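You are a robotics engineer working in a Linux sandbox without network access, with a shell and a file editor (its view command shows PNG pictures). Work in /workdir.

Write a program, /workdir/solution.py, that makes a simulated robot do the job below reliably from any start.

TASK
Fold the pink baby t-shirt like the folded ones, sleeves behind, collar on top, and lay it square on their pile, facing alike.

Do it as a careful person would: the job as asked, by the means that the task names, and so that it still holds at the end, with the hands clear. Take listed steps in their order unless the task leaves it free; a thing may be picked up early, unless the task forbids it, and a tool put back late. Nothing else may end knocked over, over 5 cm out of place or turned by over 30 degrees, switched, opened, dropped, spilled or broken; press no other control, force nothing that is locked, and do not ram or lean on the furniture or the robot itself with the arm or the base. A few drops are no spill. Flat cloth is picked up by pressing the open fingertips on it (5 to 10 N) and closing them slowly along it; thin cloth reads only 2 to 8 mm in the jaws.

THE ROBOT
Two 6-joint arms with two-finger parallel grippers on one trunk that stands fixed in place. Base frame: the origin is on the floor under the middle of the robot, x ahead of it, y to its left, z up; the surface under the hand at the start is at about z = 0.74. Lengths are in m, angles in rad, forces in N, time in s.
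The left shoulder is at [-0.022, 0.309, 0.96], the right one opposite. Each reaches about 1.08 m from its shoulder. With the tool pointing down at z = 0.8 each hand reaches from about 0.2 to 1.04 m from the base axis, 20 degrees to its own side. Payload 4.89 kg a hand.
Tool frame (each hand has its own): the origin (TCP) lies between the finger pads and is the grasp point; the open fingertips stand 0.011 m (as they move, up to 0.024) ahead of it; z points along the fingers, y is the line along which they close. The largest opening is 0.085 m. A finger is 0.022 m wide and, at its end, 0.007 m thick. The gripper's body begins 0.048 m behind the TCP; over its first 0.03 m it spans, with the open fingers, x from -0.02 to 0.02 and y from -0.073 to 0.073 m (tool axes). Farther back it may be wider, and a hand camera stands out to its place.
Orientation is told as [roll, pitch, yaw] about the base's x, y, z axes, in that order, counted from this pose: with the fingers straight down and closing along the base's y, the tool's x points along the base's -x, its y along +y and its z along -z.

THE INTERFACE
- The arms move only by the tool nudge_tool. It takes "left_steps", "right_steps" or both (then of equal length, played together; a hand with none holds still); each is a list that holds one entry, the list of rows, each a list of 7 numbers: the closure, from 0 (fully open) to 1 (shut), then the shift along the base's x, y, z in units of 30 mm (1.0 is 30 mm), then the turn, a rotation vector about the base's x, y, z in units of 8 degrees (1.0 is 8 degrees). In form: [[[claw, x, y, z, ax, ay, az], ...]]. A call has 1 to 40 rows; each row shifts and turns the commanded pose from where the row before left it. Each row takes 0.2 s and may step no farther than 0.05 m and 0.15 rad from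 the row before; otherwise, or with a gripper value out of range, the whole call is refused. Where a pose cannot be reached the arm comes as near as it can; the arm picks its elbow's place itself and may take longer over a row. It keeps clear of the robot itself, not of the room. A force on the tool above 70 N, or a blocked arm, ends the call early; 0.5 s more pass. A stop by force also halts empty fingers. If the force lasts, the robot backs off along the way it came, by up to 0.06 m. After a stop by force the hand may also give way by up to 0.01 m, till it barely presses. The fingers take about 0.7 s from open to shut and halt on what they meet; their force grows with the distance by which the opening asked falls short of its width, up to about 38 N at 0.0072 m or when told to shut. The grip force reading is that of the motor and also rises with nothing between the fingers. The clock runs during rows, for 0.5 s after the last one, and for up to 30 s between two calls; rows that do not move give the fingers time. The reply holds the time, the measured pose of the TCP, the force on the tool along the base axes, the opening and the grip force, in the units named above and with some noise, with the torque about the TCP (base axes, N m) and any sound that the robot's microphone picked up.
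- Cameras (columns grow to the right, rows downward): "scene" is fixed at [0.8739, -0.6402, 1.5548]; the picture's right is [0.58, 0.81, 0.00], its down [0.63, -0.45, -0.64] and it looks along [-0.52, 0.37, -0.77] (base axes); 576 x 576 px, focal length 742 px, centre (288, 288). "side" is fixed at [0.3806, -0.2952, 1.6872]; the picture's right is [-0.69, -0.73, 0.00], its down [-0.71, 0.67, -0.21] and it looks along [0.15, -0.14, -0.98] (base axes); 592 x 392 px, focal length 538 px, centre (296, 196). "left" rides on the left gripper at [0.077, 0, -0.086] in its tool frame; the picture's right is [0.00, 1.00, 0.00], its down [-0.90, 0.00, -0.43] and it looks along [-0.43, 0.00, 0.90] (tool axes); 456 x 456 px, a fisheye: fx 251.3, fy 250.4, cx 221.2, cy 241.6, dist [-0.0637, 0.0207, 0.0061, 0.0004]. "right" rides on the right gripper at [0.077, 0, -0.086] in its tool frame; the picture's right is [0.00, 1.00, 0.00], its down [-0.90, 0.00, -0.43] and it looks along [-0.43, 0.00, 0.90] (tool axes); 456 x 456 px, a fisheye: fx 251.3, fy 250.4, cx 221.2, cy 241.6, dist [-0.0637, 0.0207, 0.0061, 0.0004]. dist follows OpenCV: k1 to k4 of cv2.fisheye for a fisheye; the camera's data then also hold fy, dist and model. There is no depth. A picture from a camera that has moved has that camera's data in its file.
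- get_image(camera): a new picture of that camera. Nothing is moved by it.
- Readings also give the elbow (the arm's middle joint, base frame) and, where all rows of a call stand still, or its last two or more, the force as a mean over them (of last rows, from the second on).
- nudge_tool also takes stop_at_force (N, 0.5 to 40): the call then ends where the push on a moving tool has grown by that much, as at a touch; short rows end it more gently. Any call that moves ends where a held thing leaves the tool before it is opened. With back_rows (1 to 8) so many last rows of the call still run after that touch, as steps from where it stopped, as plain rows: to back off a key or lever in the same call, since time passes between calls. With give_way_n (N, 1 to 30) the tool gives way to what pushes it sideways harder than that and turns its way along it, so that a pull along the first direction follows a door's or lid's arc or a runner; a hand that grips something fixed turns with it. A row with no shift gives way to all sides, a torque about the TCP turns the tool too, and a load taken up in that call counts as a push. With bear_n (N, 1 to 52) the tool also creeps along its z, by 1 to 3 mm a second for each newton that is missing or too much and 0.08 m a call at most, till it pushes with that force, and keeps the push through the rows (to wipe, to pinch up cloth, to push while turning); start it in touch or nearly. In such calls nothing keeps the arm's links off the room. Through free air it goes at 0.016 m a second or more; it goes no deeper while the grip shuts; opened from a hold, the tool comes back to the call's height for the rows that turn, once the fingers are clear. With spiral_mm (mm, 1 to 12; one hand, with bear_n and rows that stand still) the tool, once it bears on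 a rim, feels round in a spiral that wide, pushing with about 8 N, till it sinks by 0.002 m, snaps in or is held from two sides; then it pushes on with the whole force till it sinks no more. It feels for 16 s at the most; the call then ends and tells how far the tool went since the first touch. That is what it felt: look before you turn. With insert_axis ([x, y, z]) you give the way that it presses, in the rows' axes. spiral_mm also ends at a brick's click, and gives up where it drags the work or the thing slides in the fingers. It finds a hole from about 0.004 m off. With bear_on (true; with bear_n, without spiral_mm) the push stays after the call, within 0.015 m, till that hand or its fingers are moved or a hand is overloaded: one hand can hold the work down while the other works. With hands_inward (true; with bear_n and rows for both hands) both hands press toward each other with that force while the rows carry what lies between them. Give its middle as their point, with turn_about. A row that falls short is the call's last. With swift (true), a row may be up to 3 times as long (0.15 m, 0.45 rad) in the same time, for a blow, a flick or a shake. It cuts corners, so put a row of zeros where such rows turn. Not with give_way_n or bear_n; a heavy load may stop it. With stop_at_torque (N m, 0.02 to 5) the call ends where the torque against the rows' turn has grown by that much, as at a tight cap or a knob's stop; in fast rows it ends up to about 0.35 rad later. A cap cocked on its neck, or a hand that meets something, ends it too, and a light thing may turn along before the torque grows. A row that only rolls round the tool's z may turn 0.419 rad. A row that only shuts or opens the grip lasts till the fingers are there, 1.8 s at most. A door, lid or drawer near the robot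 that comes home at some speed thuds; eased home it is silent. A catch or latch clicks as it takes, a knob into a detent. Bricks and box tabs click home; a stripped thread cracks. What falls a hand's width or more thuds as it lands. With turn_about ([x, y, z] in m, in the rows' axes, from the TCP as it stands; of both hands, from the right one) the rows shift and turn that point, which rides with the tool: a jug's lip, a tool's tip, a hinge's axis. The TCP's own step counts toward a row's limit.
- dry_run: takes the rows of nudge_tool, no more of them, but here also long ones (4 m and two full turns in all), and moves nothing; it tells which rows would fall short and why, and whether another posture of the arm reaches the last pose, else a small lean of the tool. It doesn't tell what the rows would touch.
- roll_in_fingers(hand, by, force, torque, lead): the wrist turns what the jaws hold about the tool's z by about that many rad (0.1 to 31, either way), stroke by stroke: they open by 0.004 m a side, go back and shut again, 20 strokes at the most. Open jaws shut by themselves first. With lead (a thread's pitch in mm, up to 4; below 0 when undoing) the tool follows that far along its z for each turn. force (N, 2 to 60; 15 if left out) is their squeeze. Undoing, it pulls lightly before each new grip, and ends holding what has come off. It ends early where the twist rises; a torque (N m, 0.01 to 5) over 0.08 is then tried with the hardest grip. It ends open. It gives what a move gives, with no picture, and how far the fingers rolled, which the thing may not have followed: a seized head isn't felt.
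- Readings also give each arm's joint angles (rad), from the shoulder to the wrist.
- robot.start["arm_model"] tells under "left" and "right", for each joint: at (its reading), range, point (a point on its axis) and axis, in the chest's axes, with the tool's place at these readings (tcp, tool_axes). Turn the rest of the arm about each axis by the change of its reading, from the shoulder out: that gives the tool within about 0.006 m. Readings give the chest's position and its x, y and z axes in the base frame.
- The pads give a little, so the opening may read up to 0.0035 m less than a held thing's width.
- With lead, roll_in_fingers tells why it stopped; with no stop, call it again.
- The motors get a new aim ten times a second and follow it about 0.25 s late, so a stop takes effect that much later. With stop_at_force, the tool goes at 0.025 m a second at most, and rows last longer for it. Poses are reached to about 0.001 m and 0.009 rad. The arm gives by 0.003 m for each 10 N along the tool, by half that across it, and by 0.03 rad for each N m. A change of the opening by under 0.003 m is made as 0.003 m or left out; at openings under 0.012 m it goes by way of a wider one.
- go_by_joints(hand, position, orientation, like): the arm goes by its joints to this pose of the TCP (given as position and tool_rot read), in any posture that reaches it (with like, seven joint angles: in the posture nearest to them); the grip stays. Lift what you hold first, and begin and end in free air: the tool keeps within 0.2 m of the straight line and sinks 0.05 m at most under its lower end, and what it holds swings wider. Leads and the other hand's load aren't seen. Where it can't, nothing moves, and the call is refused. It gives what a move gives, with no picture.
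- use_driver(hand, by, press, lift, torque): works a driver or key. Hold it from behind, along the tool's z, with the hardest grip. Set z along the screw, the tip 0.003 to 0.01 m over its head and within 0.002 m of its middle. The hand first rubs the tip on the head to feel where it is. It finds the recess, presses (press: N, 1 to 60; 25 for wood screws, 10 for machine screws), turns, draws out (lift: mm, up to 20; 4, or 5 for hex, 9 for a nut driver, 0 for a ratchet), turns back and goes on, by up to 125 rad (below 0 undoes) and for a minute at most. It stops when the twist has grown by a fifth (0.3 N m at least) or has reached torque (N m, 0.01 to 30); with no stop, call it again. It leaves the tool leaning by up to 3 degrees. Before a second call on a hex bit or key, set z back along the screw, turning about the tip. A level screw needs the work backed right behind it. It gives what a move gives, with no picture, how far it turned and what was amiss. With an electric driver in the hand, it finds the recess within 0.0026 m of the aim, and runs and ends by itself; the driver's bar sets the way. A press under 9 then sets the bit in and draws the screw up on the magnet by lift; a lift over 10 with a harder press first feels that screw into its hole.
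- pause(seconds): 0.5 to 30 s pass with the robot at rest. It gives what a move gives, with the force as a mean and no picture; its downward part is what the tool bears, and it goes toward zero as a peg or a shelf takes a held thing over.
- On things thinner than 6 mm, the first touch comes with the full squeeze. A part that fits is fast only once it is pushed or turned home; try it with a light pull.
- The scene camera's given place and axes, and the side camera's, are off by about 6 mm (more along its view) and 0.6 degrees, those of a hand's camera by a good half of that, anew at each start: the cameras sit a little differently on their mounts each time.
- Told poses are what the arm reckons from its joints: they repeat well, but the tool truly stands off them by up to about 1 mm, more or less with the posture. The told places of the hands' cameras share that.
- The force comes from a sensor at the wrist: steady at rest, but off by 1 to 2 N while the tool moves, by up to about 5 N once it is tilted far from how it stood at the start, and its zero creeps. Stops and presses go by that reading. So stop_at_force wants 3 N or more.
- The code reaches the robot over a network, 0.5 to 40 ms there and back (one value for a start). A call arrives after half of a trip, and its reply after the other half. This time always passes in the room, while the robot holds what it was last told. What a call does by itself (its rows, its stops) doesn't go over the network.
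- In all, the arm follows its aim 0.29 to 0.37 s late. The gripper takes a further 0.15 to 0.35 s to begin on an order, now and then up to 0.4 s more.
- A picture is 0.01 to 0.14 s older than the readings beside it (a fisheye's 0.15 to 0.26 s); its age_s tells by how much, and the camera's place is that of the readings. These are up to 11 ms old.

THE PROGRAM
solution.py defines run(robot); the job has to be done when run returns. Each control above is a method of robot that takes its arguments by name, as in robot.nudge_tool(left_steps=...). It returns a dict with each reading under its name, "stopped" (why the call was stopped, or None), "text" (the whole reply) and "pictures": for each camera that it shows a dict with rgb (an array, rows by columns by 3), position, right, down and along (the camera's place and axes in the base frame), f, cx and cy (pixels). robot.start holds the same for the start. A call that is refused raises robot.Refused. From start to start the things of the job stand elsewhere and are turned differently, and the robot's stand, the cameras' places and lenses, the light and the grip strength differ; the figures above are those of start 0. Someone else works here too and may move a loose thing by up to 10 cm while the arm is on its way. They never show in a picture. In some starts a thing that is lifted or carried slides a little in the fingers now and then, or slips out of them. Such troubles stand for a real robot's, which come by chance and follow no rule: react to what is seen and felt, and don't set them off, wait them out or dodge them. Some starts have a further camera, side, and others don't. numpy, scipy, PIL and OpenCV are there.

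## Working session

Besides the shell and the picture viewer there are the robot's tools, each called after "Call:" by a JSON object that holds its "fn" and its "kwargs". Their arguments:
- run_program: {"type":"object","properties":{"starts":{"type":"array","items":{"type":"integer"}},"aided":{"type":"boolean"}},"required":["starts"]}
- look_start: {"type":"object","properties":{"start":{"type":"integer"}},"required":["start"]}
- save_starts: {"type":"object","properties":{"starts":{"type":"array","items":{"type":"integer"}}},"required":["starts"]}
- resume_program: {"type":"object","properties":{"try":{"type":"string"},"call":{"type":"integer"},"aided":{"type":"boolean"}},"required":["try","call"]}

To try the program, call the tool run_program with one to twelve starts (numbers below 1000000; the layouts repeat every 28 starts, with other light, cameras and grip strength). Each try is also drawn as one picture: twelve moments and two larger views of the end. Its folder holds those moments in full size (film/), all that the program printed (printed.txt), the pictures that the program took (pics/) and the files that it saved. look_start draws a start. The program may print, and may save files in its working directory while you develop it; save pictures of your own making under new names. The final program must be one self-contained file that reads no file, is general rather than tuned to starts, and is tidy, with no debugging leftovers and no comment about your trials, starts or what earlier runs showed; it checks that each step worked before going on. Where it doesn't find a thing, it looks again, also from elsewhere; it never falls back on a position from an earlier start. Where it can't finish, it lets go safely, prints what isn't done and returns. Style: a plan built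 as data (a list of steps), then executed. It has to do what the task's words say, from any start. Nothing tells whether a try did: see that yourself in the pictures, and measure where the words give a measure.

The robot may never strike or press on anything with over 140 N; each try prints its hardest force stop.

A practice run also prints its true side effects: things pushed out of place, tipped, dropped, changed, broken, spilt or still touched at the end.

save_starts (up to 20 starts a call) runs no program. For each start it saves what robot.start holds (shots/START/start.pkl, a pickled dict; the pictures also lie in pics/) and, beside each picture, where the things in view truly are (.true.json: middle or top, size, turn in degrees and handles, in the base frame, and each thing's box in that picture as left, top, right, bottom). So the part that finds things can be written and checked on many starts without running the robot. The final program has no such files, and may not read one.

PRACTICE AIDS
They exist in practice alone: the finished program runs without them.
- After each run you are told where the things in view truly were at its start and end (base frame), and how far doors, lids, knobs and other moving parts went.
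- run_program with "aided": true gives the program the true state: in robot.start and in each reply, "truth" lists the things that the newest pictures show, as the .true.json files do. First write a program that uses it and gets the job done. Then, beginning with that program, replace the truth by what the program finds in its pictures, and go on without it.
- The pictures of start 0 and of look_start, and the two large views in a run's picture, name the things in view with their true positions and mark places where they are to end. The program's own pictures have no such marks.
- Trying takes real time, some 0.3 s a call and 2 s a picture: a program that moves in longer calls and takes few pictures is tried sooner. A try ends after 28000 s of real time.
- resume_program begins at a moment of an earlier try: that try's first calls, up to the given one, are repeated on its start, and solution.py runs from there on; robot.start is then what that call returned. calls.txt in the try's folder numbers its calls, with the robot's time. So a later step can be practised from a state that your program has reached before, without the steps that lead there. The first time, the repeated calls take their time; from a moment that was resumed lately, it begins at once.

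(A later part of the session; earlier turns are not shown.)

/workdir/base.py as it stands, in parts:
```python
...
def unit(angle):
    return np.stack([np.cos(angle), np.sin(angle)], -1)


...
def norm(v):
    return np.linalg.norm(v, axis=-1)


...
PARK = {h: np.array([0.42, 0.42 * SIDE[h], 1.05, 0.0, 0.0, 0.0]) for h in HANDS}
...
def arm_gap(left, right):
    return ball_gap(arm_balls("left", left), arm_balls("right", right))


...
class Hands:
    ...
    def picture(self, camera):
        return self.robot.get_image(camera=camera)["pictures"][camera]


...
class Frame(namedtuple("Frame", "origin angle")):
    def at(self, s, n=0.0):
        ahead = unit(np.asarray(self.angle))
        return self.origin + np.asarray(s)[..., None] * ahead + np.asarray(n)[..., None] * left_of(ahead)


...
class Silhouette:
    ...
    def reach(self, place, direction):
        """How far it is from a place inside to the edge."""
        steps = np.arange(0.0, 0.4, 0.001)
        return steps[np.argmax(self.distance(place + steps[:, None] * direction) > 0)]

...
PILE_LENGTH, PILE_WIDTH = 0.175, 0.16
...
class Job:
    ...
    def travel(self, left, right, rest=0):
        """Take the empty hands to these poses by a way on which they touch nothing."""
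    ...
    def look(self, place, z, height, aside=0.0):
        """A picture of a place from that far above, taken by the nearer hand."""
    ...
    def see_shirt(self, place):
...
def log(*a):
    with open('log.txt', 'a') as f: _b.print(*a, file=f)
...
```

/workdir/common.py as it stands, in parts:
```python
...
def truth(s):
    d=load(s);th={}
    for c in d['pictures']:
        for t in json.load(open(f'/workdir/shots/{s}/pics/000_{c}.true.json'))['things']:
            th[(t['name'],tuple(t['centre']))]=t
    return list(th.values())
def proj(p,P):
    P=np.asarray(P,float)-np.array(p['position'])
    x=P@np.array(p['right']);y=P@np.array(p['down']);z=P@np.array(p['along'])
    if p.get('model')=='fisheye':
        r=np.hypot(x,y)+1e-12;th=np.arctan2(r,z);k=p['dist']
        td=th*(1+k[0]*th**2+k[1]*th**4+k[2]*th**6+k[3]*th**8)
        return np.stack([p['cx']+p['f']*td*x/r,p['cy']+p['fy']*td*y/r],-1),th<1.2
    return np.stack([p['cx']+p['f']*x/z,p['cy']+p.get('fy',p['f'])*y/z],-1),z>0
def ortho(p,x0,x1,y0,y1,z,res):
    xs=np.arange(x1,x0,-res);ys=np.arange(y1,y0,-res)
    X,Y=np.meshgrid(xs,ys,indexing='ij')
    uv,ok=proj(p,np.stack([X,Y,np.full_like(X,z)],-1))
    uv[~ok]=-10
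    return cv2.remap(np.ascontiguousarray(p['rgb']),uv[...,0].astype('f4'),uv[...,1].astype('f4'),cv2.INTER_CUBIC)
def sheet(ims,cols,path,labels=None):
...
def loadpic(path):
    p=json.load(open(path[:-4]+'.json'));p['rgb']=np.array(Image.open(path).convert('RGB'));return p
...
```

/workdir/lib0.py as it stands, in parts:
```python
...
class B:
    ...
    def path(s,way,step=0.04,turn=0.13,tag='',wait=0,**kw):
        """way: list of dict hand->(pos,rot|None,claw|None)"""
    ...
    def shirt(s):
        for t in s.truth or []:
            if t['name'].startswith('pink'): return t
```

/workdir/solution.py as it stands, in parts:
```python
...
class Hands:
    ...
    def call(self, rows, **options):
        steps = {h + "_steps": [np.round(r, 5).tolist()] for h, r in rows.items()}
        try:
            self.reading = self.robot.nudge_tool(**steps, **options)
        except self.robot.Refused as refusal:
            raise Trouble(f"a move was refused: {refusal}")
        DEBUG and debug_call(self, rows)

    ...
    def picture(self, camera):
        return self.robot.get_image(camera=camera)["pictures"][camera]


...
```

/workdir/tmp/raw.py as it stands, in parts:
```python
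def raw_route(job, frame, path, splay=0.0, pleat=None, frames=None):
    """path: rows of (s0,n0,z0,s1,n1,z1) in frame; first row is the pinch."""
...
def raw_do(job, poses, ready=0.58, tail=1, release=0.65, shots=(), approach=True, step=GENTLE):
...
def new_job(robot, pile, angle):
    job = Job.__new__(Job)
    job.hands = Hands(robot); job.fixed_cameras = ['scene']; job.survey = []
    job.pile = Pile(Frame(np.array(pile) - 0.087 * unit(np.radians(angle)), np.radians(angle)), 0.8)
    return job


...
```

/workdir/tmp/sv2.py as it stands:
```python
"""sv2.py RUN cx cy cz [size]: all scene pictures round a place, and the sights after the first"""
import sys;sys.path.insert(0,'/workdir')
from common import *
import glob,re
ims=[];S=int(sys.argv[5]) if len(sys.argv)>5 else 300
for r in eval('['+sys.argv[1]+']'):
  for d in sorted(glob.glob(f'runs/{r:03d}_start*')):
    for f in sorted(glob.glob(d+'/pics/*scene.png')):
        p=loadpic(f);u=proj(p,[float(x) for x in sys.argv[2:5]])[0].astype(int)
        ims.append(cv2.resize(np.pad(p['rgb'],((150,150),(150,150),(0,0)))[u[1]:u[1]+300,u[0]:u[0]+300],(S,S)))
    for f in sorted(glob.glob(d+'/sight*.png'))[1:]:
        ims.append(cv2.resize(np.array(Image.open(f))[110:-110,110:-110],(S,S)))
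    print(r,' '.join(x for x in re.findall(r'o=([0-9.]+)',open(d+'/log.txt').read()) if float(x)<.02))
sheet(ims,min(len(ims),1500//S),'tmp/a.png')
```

View /workdir/tmp/a.png

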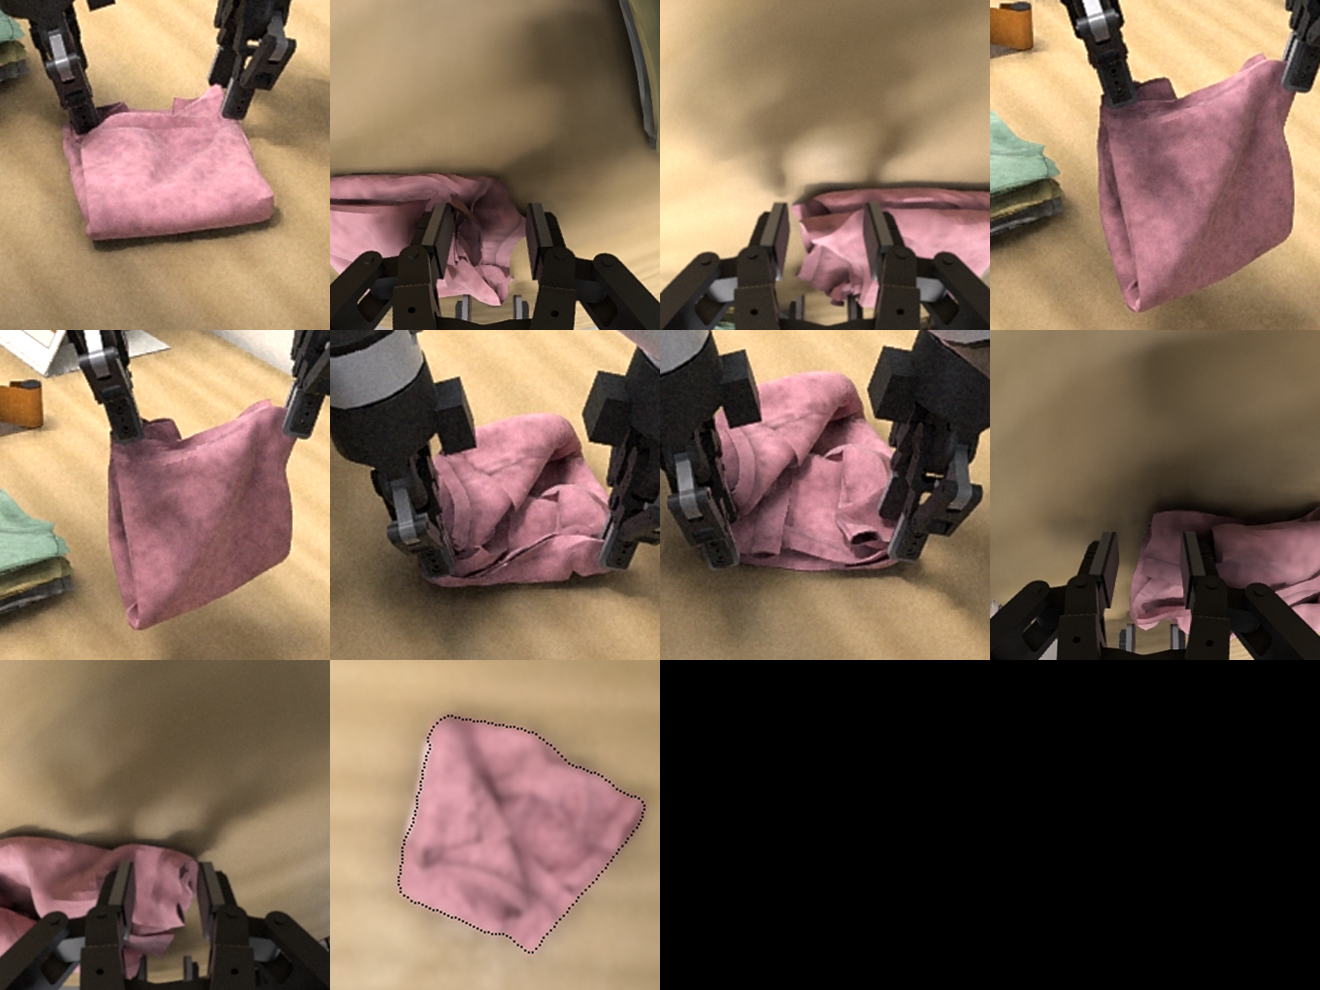

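```bash
cd /workdir && for r in 020 024; do d=$(ls -d runs/${r}_start*); echo "=== $d"; awk '/^def run\(robot\)/{c++} c==2' $d/solution.py | cut -c1-260; grep -v "^   call" $d/log.txt | cut -c1-150;  cat $d/calls.txt | awk '$1>29' | tr '\n' ';' | sed 's/nudge_tool/n/g; s/get_image/IMG/g'; done; python tmp/sv2.py 20,24 .56 -.15 .81 250
```

```text
=== runs/020_start6
def run(robot):
    job = new_job(robot, (0.5259, 0.071), 9.6)
    sight, _ = job.see_shirt(np.array([0.606, -0.246]))
    F = sight.shirt.fits(FLAT)[0].frame
    s = 0.165
    path = [(s, 0.005), (s, 0.06), (s, 0.2), (s + 0.147, 0.21), (s + 0.147, 0.16), (s + 0.02, 0.035), (s - 0.013, 0.008), (s - 0.018, 0.08)]
    raw_do(job, raw_route(job, F, [(u - 0.03 * (i > 2), 0.105, z, u - 0.03 * (i > 2), -0.105, z) for i, (u, z) in enumerate(path)]), 0.58, shots=(5,))
    sight, _ = job.see_shirt(F.at(0.22))
    s0 = 0.22 - sight.shirt.reach(F.at(0.22), -unit(F.angle))
    G = Frame(F.at(max(s0, 0.11)), F.angle)
    for side in (1, -1):
        path = [(0, 0.008), (-0.015, 0.05), (-0.06, 0.11), (-0.106, 0.132), (-0.102, 0.11), (-0.02, 0.025), (0.005, 0.01), (0.01, 0.08)]
        raw_do(job, raw_route(job, G, [(0.022, side * (0.072 + u), z, 0.14, side * (0.068 + u), z) for u, z in path], splay=0.26), 0.58, shots=(5,))
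        sight, _ = job.see_shirt(G.at(0.09))
    c = (sight.shirt.centre - G.origin) @ left_of(unit(G.angle))
    G = Frame(G.at(0, c), G.angle)
    P = [set_in(sight.shirt, G.at(0.14, k * 0.053), unit(G.angle), 0.024) for k in (1, -1)]
    s = np.mean([(p - G.origin) @ unit(G.angle) for p in P])
    path = [(s, 0.012), (s - 0.02, 0.06), (s - 0.08, 0.26), (-0.01, 0.26), (-0.01, 0.21), (0.11, 0.1), (0.145, 0.078), (0.15, 0.14)]
    raw_do(job, raw_route(job, G, [(u, 0.053, z, u, -0.053, z) for u, z in path], splay=0.26, frames=[G] * 3 + [job.pile.frame] * 5), 0.58, shots=(5,))
    job.look(job.pile.frame.at(PILE_LENGTH / 2), job.pile.top, 0.36)
SIGHT 1 centre [ 0.605 -0.246] area 0.0918 white 0.00176 hem 5.2 (0.518 -0.392 61) flat 6.4 (0.518 -0.392 61)
SIGHT 2 centre [ 0.613 -0.223] area 0.0501 white 0.00158 hem 24.0 (0.570 -0.298 60)
SIGHT 3 centre [ 0.626 -0.233] area 0.0410 white 0.00123 hem 20.3 (0.690 -0.181 -135)
SIGHT 4 centre [ 0.612 -0.225] area 0.0337 white 0.00149
30 68.5 s n;31 68.5 s IMG;32 73.2 s n;33 74.4 s n;34 82.6 s n;35 86.4 s n;36 86.5 s IMG;37 89.9 s n;38 89.9 s IMG;39 91.3 s n;40 92.7 s n;41 96.7 s n;42 96.7 s IMG;43 101.0 s n;44 102.2 s n;45 111.0 s n;46 113.6 s n;47 113.6 s IMG;48 116.9 s n;49 116.9 s IMG;50 118.3 s n;51 119.8 s n;52 124.4 s n;53 124.5 s IMG;54 128.8 s n;55 130.0 s n;56 133.6 s n;57 136.2 s n;58 136.2 s IMG;59 138.6 s n;60 138.6 s IMG;61 140.0 s n;62 141.4 s n;63 145.8 s n;64 145.8 s IMG;65 151.4 s n;66 153.6 s n;67 157.8 s n;68 164.2 s n;69 164.2 s IMG;70 167.4 s n;71 167.4 s IMG;72 168.8 s n;73 170.1 s n;74 174.1 s n;75 174.1 s IMG;=== runs/024_start6
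def run(robot):
    job = new_job(robot, (0.5259, 0.071), 9.6)
    sight, _ = job.see_shirt(np.array([0.606, -0.246]))
    F = sight.shirt.fits(FLAT)[0].frame
    s, G, T = 0.165, job.pile.frame, 0.06
    path = [(s, 0.005, 0), (s, 0.06, 0), (s, 0.28, 0), (0.16, 0.28, -.012), (0.16, 0.22, -.012), (0.03, 0.095, -.012), (-0.003, 0.068, -.012), (-0.008, 0.14, -.012)]
    raw_do(job, raw_route(job, F, [(u, 0.105 + c, z, u, -0.105 + c, z) for u, z, c in path], frames=[F] * 3 + [G] * 5), 0.58, shots=(5,))
    def see():
        pic = job.look(G.at(0.087), 0.8, 0.36)
        view = TopView(pic, Grid(G.at(0.087), 0.36, CELL), 0.805)
        shirt = largest_patch(ndimage.binary_closing(pink_cells(view), iterations=3), view.grid, 0.012)
        shirt and debug_sight(view, shirt, shirt.mask)
    see()
    for side, n0, n1 in ((1, 0.058, 0.085), (-1, 0.06, 0.078)):
        path = [(n0, 0.006), (n0 - 0.015, 0.05), (n0 - 0.06, 0.11), (n0 - 0.106, 0.132), (n0 - 0.102, 0.11), (n1 - 0.025, 0.028), (n1, 0.012), (n1 + 0.005, 0.08)]
        raw_do(job, raw_route(job, G, [(0.024, side * u, z + T, 0.14, side * u, z + T) for u, z in path], splay=0.26), 0.58, shots=(5,))
        see()
SIGHT 1 centre [ 0.605 -0.246] area 0.0917 white 0.00176 hem 5.1 (0.518 -0.391 61) flat 6.3 (0.518 -0.392 61)
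SIGHT 2 centre [0.507 0.061] area 0.0363 white 0.03626
SIGHT 3 centre [0.503 0.066] area 0.0317 white 0.03166 hem 28.6 (0.563 0.042 159)
SIGHT 4 centre [0.492 0.06 ] area 0.0257 white 0.02574
30 68.5 s n;31 68.5 s IMG;32 73.7 s n;33 75.9 s n;34 84.1 s n;35 90.9 s n;36 90.9 s IMG;37 94.3 s n;38 94.3 s IMG;39 95.8 s n;40 97.3 s n;41 100.9 s n;42 101.0 s IMG;43 105.8 s n;44 107.0 s n;45 111.4 s n;46 114.0 s n;47 114.0 s IMG;48 116.6 s n;49 116.7 s IMG;50 118.0 s n;51 119.5 s n;52 124.3 s n;53 124.3 s IMG;54 128.9 s n;55 130.2 s n;56 138.8 s n;57 141.3 s n;58 141.4 s IMG;59 143.8 s n;60 143.8 s IMG;61 145.4 s n;62 146.8 s n;63 151.6 s n;64 151.6 s IMG;20 0.0023 0.0076 0.0023 0.0036 0.0023 0.0036 0.0079 0.0083 0.0079 0.0053 0.0079 0.0053 0.0053 0.0043 0.0053 0.0043 0.0053 0.0043 0.0043 0.0043 0.0043 0.0043 0.0043 0.0043
24 0.0026 0.0073 0.0023 0.0036 0.0023 0.0036 0.0033 0.0033 0.0033 0.0033 0.0033 0.0033 0.0 0.0036 0.0 0.0036 0.0 0.0036
```

View /workdir/tmp/a.png

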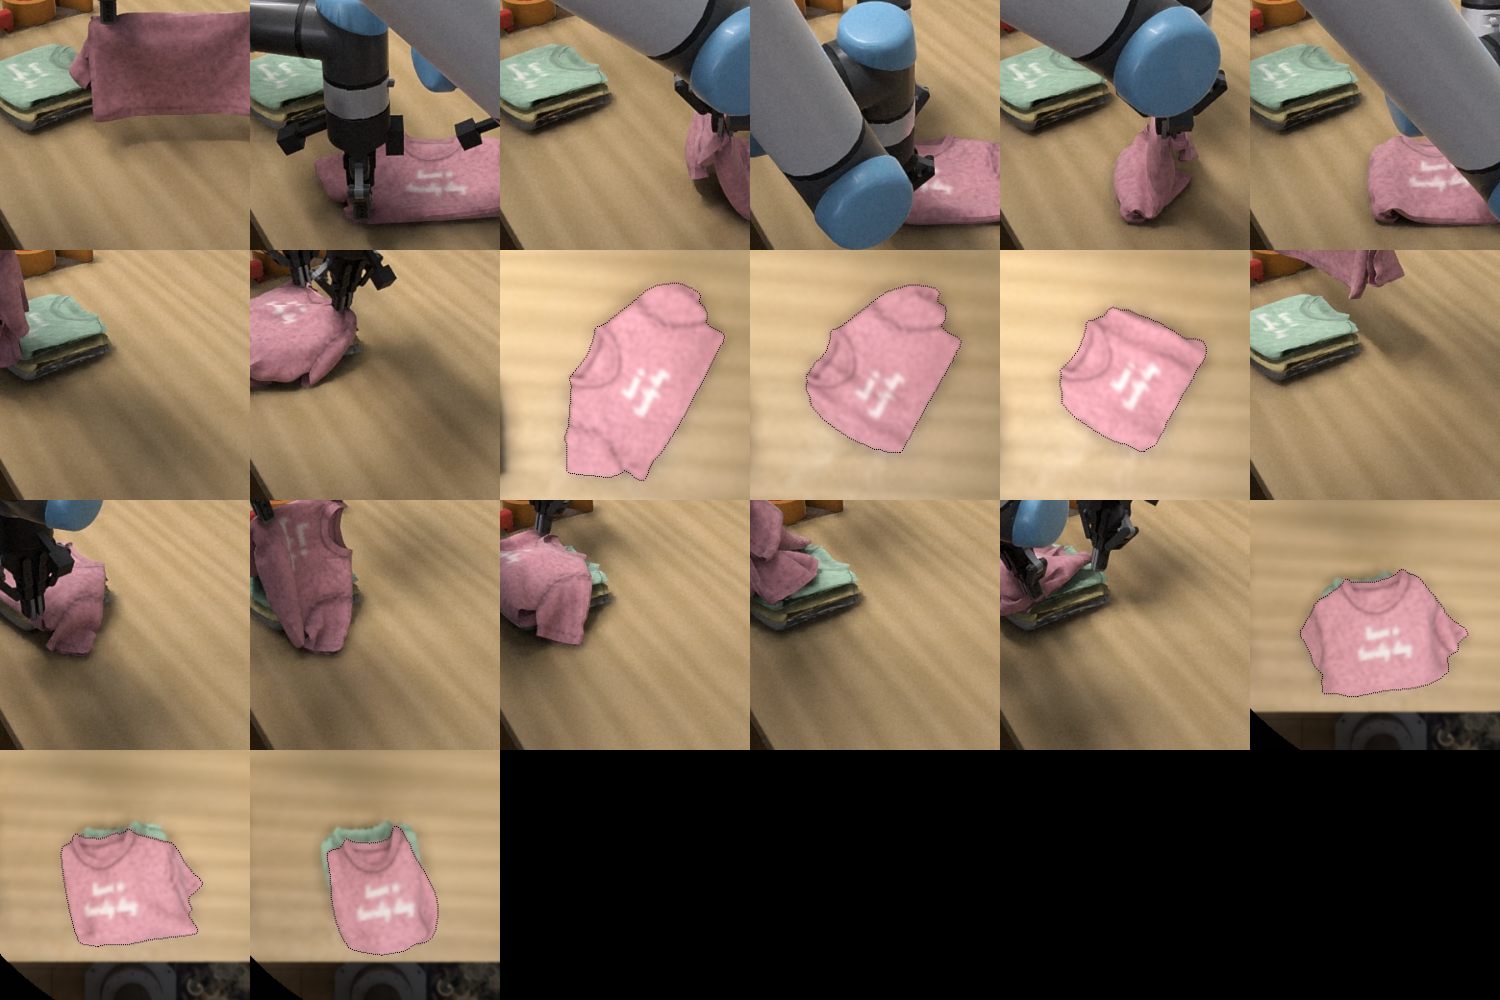

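```bash
cd /workdir && cat > tmp/exp11.py <<'E'


def run(robot):
    job = new_job(robot, (0.5259, 0.071), 9.6)
    sight, _ = job.see_shirt(np.array([0.613, -0.223]))
    F = Frame(np.array([0.518, -0.392]), np.radians(61))
    s0 = 0.22 - sight.shirt.reach(F.at(0.22), -unit(F.angle))
    G = Frame(F.at(s0), F.angle)
    e = 0.08 + sight.shirt.reach(G.at(0.08, SIDE_ * 0.075), unit(G.angle))
    log(s0, e)
    lift = [(0.075, 0.008), (0.06, 0.05), (-0.06, 0.33)]
    rows = [(0.022, SIDE_ * u, z, e - 0.02, SIDE_ * u, z) for u, z in lift]
    rows += [(0.022, SIDE_ * u, z + 0.06, e - 0.02, SIDE_ * u, z + 0.06) for u, z in LAY]
    poses = raw_route(job, G, rows, splay=0.26, frames=[G] * 3 + [job.pile.frame] * len(LAY))
    log('gap', arm_gap(poses[:, 0], poses[:, 1]).round(3), np.degrees(norm(poses[..., 4:])).astype(int).T)
    raw_do(job, poses, 0.58, shots=(5, 7, 8, 9))
    job.look(job.pile.frame.at(PILE_LENGTH / 2), job.pile.top, 0.36)
SIDE_ = -1
LAY = [(0.075, 0.30), (0.06, 0.265), (-0.02, 0.19), (-0.085, 0.135), (-0.03, 0.115), (0.05, 0.035), (0.078, 0.016), (0.083, 0.08)]
E
cat base.py tmp/raw.py tmp/exp11.py > solution.py && cd tmp && python fake2.py runs/020_start6/pics/$(ls ../runs/020_start6/pics | grep right.png | sed -n 2p) 96.7 2>&1 | tail -3 | cut -c1-250; cut -c1-200 log.txt
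```

```text
ok
   call 9 rows t=96.7 wall=0 | l [0.42, 0.42, 1.05, 0.0, 0.0, 0.0] F=[0.0, 0.0, 0.0] o=0.085 | r [0.657, -0.207, 1.08, 0.342, -0.0, -0.0] F=[0.0, 0.0, 0.0] o=0.085 
SIGHT 1 centre [ 0.613 -0.223] area 0.0501 white 0.00156 hem 23.8 (0.570 -0.298 60)
0.106 0.172
gap [0.069 0.069 0.069 0.069 0.069 0.069 0.069 0.061 0.067 0.069 0.069 0.069] [[14 14 14 14 14 14 14 14 14 14 14 14]
 [14 14 14 14 14 14 14 14 14 14 14 14]]
   call 17 rows t=96.7 wall=0 | l [0.709, -0.203, 0.813, -2.077, -0.126, -0.227] F=[0.0, 0.0, 0.0] o=0.0357 | r [0.646, -0.316, 0.813, 1.065, 0.126, 0.227] F=[0.0, 0.0, 0.0] o=0.0357 
   call 3 rows t=96.7 wall=0 | l [0.709, -0.203, 0.748, -2.077, -0.126, -0.227] F=[0.0, 0.0, 0.0] o=0.0357 | r [0.646, -0.316, 0.748, 1.065, 0.126, 0.227] F=[0.0, 0.0, 0.0] o=0.0357 
   call 10 rows t=96.7 wall=0 | l [0.709, -0.203, 0.747, -2.077, -0.126, -0.227] F=[0.0, 0.0, 0.0] o=0.003 | r [0.646, -0.316, 0.747, 1.065, 0.126, 0.227] F=[0.0, 0.0, 0.0] o=0.003 
   call 29 rows t=96.7 wall=0 | l [0.602, 0.008, 1.1, -2.974, -0.256, -0.043] F=[0.0, 0.0, 0.0] o=0.003 | r [0.474, -0.014, 1.1, 0.168, 0.256, 0.043] F=[0.0, 0.0, 0.0] o=0.003 
   call 7 rows t=96.7 wall=0 | l [0.587, 0.102, 0.99, -2.974, -0.256, -0.043] F=[0.0, 0.0, 0.0] o=0.003 | r [0.458, 0.08, 0.99, 0.168, 0.256, 0.043] F=[0.0, 0.0, 0.0] o=0.003 
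   call 4 rows t=96.7 wall=0 | l [0.576, 0.166, 0.935, -2.974, -0.256, -0.043] F=[0.0, 0.0, 0.0] o=0.003 | r [0.448, 0.144, 0.935, 0.168, 0.256, 0.043] F=[0.0, 0.0, 0.0] o=0.003 
   call 3 rows t=96.7 wall=0 | l [0.585, 0.111, 0.915, -2.974, -0.256, -0.043] F=[0.0, 0.0, 0.0] o=0.003 | r [0.457, 0.09, 0.915, 0.168, 0.256, 0.043] F=[0.0, 0.0, 0.0] o=0.003 
   call 8 rows t=96.7 wall=0 | l [0.603, 0.005, 0.816, -2.974, -0.256, -0.043] F=[0.0, 0.0, 0.0] o=0.003 | r [0.475, -0.017, 0.816, 0.168, 0.256, 0.043] F=[0.0, 0.0, 0.0] o=0.003 
   call 1 rows t=96.7 wall=0 | l [0.603, 0.005, 0.816, -2.974, -0.256, -0.043] F=[0.0, 0.0, 0.0] o=0.02975 | r [0.475, -0.017, 0.816, 0.168, 0.256, 0.043] F=[0.0, 0.0, 0.0] o=0.02975 
   call 3 rows t=96.7 wall=0 | l [0.604, 0.0, 0.88, -2.974, -0.256, -0.043] F=[0.0, 0.0, 0.0] o=0.02975 | r [0.476, -0.022, 0.88, 0.168, 0.256, 0.043] F=[0.0, 0.0, 0.0] o=0.02975 
   call 21 rows t=96.7 wall=0 | l [0.564, 0.043, 1.05, -0.642, -0.0, 0.0] F=[0.0, 0.0, 0.0] o=0.085 | r [0.42, -0.42, 1.05, -0.0, -0.0, 0.0] F=[0.0, 0.0, 0.0] o=0.085 
```

Call:
{"fn": "resume_program", "kwargs": {"try": "020_start6", "call": 41}}

```text
start 6: the program ran to its end; ended at 131 s after 19 calls; force stops 0; side effects: none; picture: runs/032_start6/film.png
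truly, at the start (base frame, m): pink baby t-shirt middle [0.664, -0.265, 0.76], its own corners (two of the hem, then the upper outer ends) [[0.606, -0.314, 0.741], [0.663, -0.343, 0.744], [0.724, -0.359, 0.741], [0.584, -0.198, 0.743]], the middle of its top edge [0.695, -0.273, 0.741], 28% lying open; folded baby t-shirt middle [0.528, 0.073, 0.79], turned -81.0 degrees; folded baby t-shirt middle [0.533, 0.071, 0.77], turned -80.0 degrees; folded baby t-shirt middle [0.537, 0.078, 0.75], turned -83.0 degrees
truly, at the end (base frame, m): pink baby t-shirt middle [0.529, 0.053, 0.816], its own corners (two of the hem, then the upper outer ends) [[0.587, 0.051, 0.802], [0.578, 0.032, 0.817], [0.544, 0.083, 0.812], [0.562, 0.026, 0.801]], the middle of its top edge [0.622, 0.07, 0.799], 28% lying open; folded baby t-shirt middle [0.528, 0.073, 0.79], turned -81.0 degrees; folded baby t-shirt middle [0.533, 0.071, 0.77], turned -80.0 degrees; folded baby t-shirt middle [0.537, 0.078, 0.75], turned -83.0 degrees
truly, parts that move: white shipping carton back bottom flap turns from 90 (shut) to 0 (open) degrees: 0 at the start, 0 to 0 on the way, 0 at the end; white shipping carton back wall turns from 90 (shut) to 0 (open) degrees: 178 at the start, 178 to 178 on the way, 178 at the end; white shipping carton right bottom flap turns from 90 (shut) to 0 (open) degrees: -0 at the start, -0 to -0 on the way, -0 at the end; white shipping carton right wall turns from 90 (shut) to 0 (open) degrees: 2 at the start, 2 to 2 on the way, 2 at the end; white shipping carton back top flap turns from 90 (shut) to 0 (open) degrees: 0 at the start, 0 to 0 on the way, 0 at the end
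```

```bash
cd /workdir && cat > sc.py <<'E'
import sys,glob,subprocess,re
from common import *
runs=sys.argv[1];k=int(sys.argv[2]);H=100;S=int(sys.argv[3]) if len(sys.argv)>3 else 260
ims=[]
for r in eval('['+runs+']'):
  subprocess.run(['python','ends.py',str(r)]);E=np.array(Image.open('tmp/a.png'))
  for j,d in enumerate(sorted(glob.glob(f'runs/{r:03d}_start*'),key=lambda d:int(d.split('start')[1]))):
    s=int(d.split('start')[1]);T=[t for t in truth(s%28) if 'folded' in t['name']];c=T[0]['centre'][:2] if T else [.914,.274]
    print(r,s,' '.join(x for x in re.findall(r'o=([0-9.]+)',open(d+'/log.txt').read()) if float(x)<.02)[-70:])
    for f in sorted(glob.glob(d+'/pics/*scene.png'))[-k:]:
        p=loadpic(f);u=np.clip(proj(p,[*c,.87])[0].astype(int),H,576-H)
        ims.append(cv2.resize(np.clip(p['rgb'][u[1]-H:u[1]+H,u[0]-H:u[0]+H]*1.2,0,255).astype('u1'),(S,S),interpolation=cv2.INTER_CUBIC))
    ims.append(cv2.resize(E[j//6*260:j//6*260+260,j%6*260:j%6*260+260],(S,S)))
sheet(ims,k+1,'tmp/a.png')
E
cat ends.py; python sc.py 32 5
```

```text
import sys,glob,re,os
from common import *
from base import *
ds=[d for run in eval('['+sys.argv[1]+']') for d in sorted(glob.glob(f'runs/{run:03d}_start*'),key=lambda d:int(d.split('start')[1]))]
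ims=[];lab=[];sc=[]
for d in ds:
    s=int(d.split('start')[1])
    T=[t for t in truth(s%28) if 'folded' in t['name']]
    t=max(T,key=lambda t:t['centre'][2]) if T else dict(centre=[.914,.274,.79],yaw=-135)
    F=Frame(np.array(t['centre'][:2]),np.radians(t['yaw']+90))
    p=loadpic(sorted(glob.glob(d+'/pics/*_left.png'))[-1])
    ss,nn=np.meshgrid(np.arange(.13,-.13,-.001),np.arange(.13,-.13,-.001),indexing='ij')
    P=F.at(ss,nn);uv=project(p,np.dstack([P,np.full(ss.shape,.81)]))
    im=cv2.remap(p['rgb'],uv,None,cv2.INTER_CUBIC)
    cv2.rectangle(im,(130-81,130-89),(130+81,130+89),(0,0,255),1)
    v=TopView(p,Grid(F.origin,.25,.001),.81);S=largest_patch(pink_cells(v),v.grid,.01)
    if S:
        m=S.distance(P)<0
        if m.any():
            w=lambda a:(lambda x:(int(1000*x.min()),int(1000*x.max())) if len(x) else None)(nn[(abs(ss-a)<.0006)&m])
            print(s,'s',int(1000*ss[m].min()),int(1000*ss[m].max()),'n',int(1000*nn[m].min()),int(1000*nn[m].max()),'n@-.07',w(-.07),'@0',w(0),'@.04',w(.04))
    ims.append(im);lab.append(s)
sheet(ims,6,'tmp/a.png',lab)
6 s -92 98 n -99 56 n@-.07 (-92, 31) @0 (-96, 54) @.04 (-98, 56)
32 6  0.0043 0.0036 0.0043 0.0036 0.0043 0.0036 0.0043 0.0036 0.0043 0.0036
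```

View /workdir/tmp/a.png

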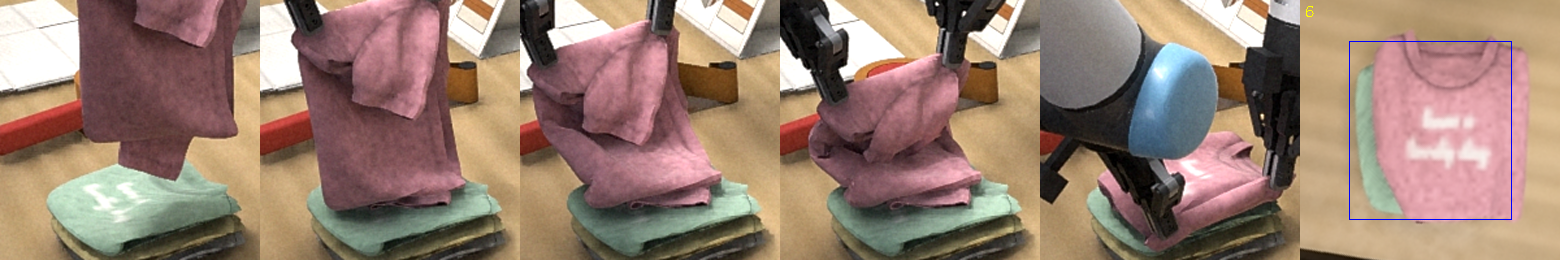

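```bash
cd /workdir && ls runs/032_start6/film | tail -5 && python - <<'E'
import sys;sys.path.insert(0,'/workdir')
from common import *
import glob
d='runs/032_start6'
im=np.array(Image.open(d+'/film.png').convert('RGB'));print(im.shape)
p=loadpic(sorted(glob.glob(d+'/pics/*scene.png'))[-1]);u=proj(p,[.528,.073,.81])[0].astype(int)
f=sorted(glob.glob(d+'/film/*'));print(f[-3:],[Image.open(x).size for x in f[-3:]])
a=np.array(Image.open(f[-1]).convert('RGB'))
q=loadpic(sorted(glob.glob(d+'/pics/*_left.png'))[-1])
b=cv2.resize(ortho(q,.40,.66,-.06,.20,.81,.001),(520,520),interpolation=cv2.INTER_CUBIC)
sheet([cv2.resize(a,(520,520*a.shape[0]//a.shape[1])),b],2,'tmp/a.png')
E
```

```text
07_118s.png
08_120s.png
09_121s.png
10_131s.png
11_131s.png
(1000, 1280, 3)
['runs/032_start6/film/09_121s.png', 'runs/032_start6/film/10_131s.png', 'runs/032_start6/film/11_131s.png'] [(640, 400), (640, 400), (640, 400)]
```

View /workdir/tmp/a.png

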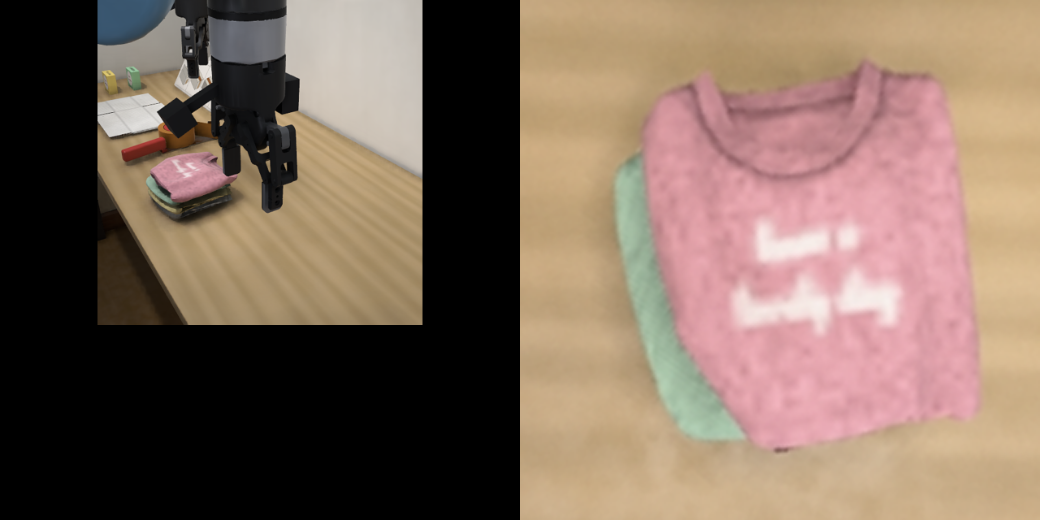

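```bash
cd /workdir && python - <<'E'
s=open('tmp/exp11.py').read()
s=s.replace("rows += [(0.022, SIDE_ * u, z + 0.06, e - 0.02, SIDE_ * u, z + 0.06) for u, z in LAY]","rows += [(0.022, SIDE_ * (u - d), z + 0.06, e - 0.02, SIDE_ * u, z + 0.06) for u, z, d in LAY]")
s=s[:s.index('LAY = [')]+"LAY = [(0.075, 0.30, 0), (0.06, 0.265, 0), (-0.04, 0.195, 0.02), (-0.10, 0.145, 0.03), (-0.05, 0.118, 0.015), (0.03, 0.035, 0), (0.060, 0.016, 0), (0.065, 0.08, 0)]\n"
s=s.replace("    job.look(job.pile","    job.travel(PARK['left'], PARK['right']); job.hands.picture('scene')\n    job.look(job.pile").replace("shots=(5, 7, 8, 9)","shots=(7, 8, 9)")
open('tmp/exp11.py','w').write(s)
E
cat base.py tmp/raw.py tmp/exp11.py > solution.py
```

```text
(no output)
```

Call:
{"fn": "resume_program", "kwargs": {"try": "020_start6", "call": 41}}

```text
start 6: the program ran to its end; ended at 135 s after 19 calls; force stops 0; side effects: none; picture: runs/033_start6/film.png
truly, at the start (base frame, m): pink baby t-shirt middle [0.664, -0.265, 0.76], its own corners (two of the hem, then the upper outer ends) [[0.606, -0.314, 0.741], [0.663, -0.343, 0.744], [0.724, -0.359, 0.741], [0.584, -0.198, 0.743]], the middle of its top edge [0.695, -0.273, 0.741], 28% lying open; folded baby t-shirt middle [0.528, 0.073, 0.79], turned -81.0 degrees; folded baby t-shirt middle [0.533, 0.071, 0.77], turned -80.0 degrees; folded baby t-shirt middle [0.537, 0.078, 0.75], turned -83.0 degrees
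truly, at the end (base frame, m): pink baby t-shirt middle [0.521, 0.078, 0.813], its own corners (two of the hem, then the upper outer ends) [[0.573, 0.082, 0.802], [0.572, 0.044, 0.815], [0.536, 0.102, 0.811], [0.547, 0.053, 0.801]], the middle of its top edge [0.619, 0.091, 0.803], 30% lying open; folded baby t-shirt middle [0.528, 0.073, 0.79], turned -81.0 degrees; folded baby t-shirt middle [0.533, 0.071, 0.77], turned -80.0 degrees; folded baby t-shirt middle [0.537, 0.078, 0.75], turned -83.0 degrees
truly, parts that move: white shipping carton right bottom flap turns from 90 (shut) to 0 (open) degrees: -0 at the start, -0 to -0 on the way, -0 at the end; white shipping carton back bottom flap turns from 90 (shut) to 0 (open) degrees: 0 at the start, 0 to 0 on the way, 0 at the end; white shipping carton right wall turns from 90 (shut) to 0 (open) degrees: 2 at the start, 2 to 2 on the way, 2 at the end; white shipping carton back wall turns from 90 (shut) to 0 (open) degrees: 178 at the start, 178 to 178 on the way, 178 at the end; white shipping carton back top flap turns from 90 (shut) to 0 (open) degrees: 0 at the start, 0 to 0 on the way, 0 at the end
```

```bash
cd /workdir; python sc.py 33 5
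```

```text
6 s -93 99 n -80 85 n@-.07 (-74, 82) @0 (-79, 85) @.04 (-79, 82)
33 6 0.0076 0.0033 0.0043 0.0033 0.0043 0.0033 0.0043 0.0033 0.0043 0.0033
```

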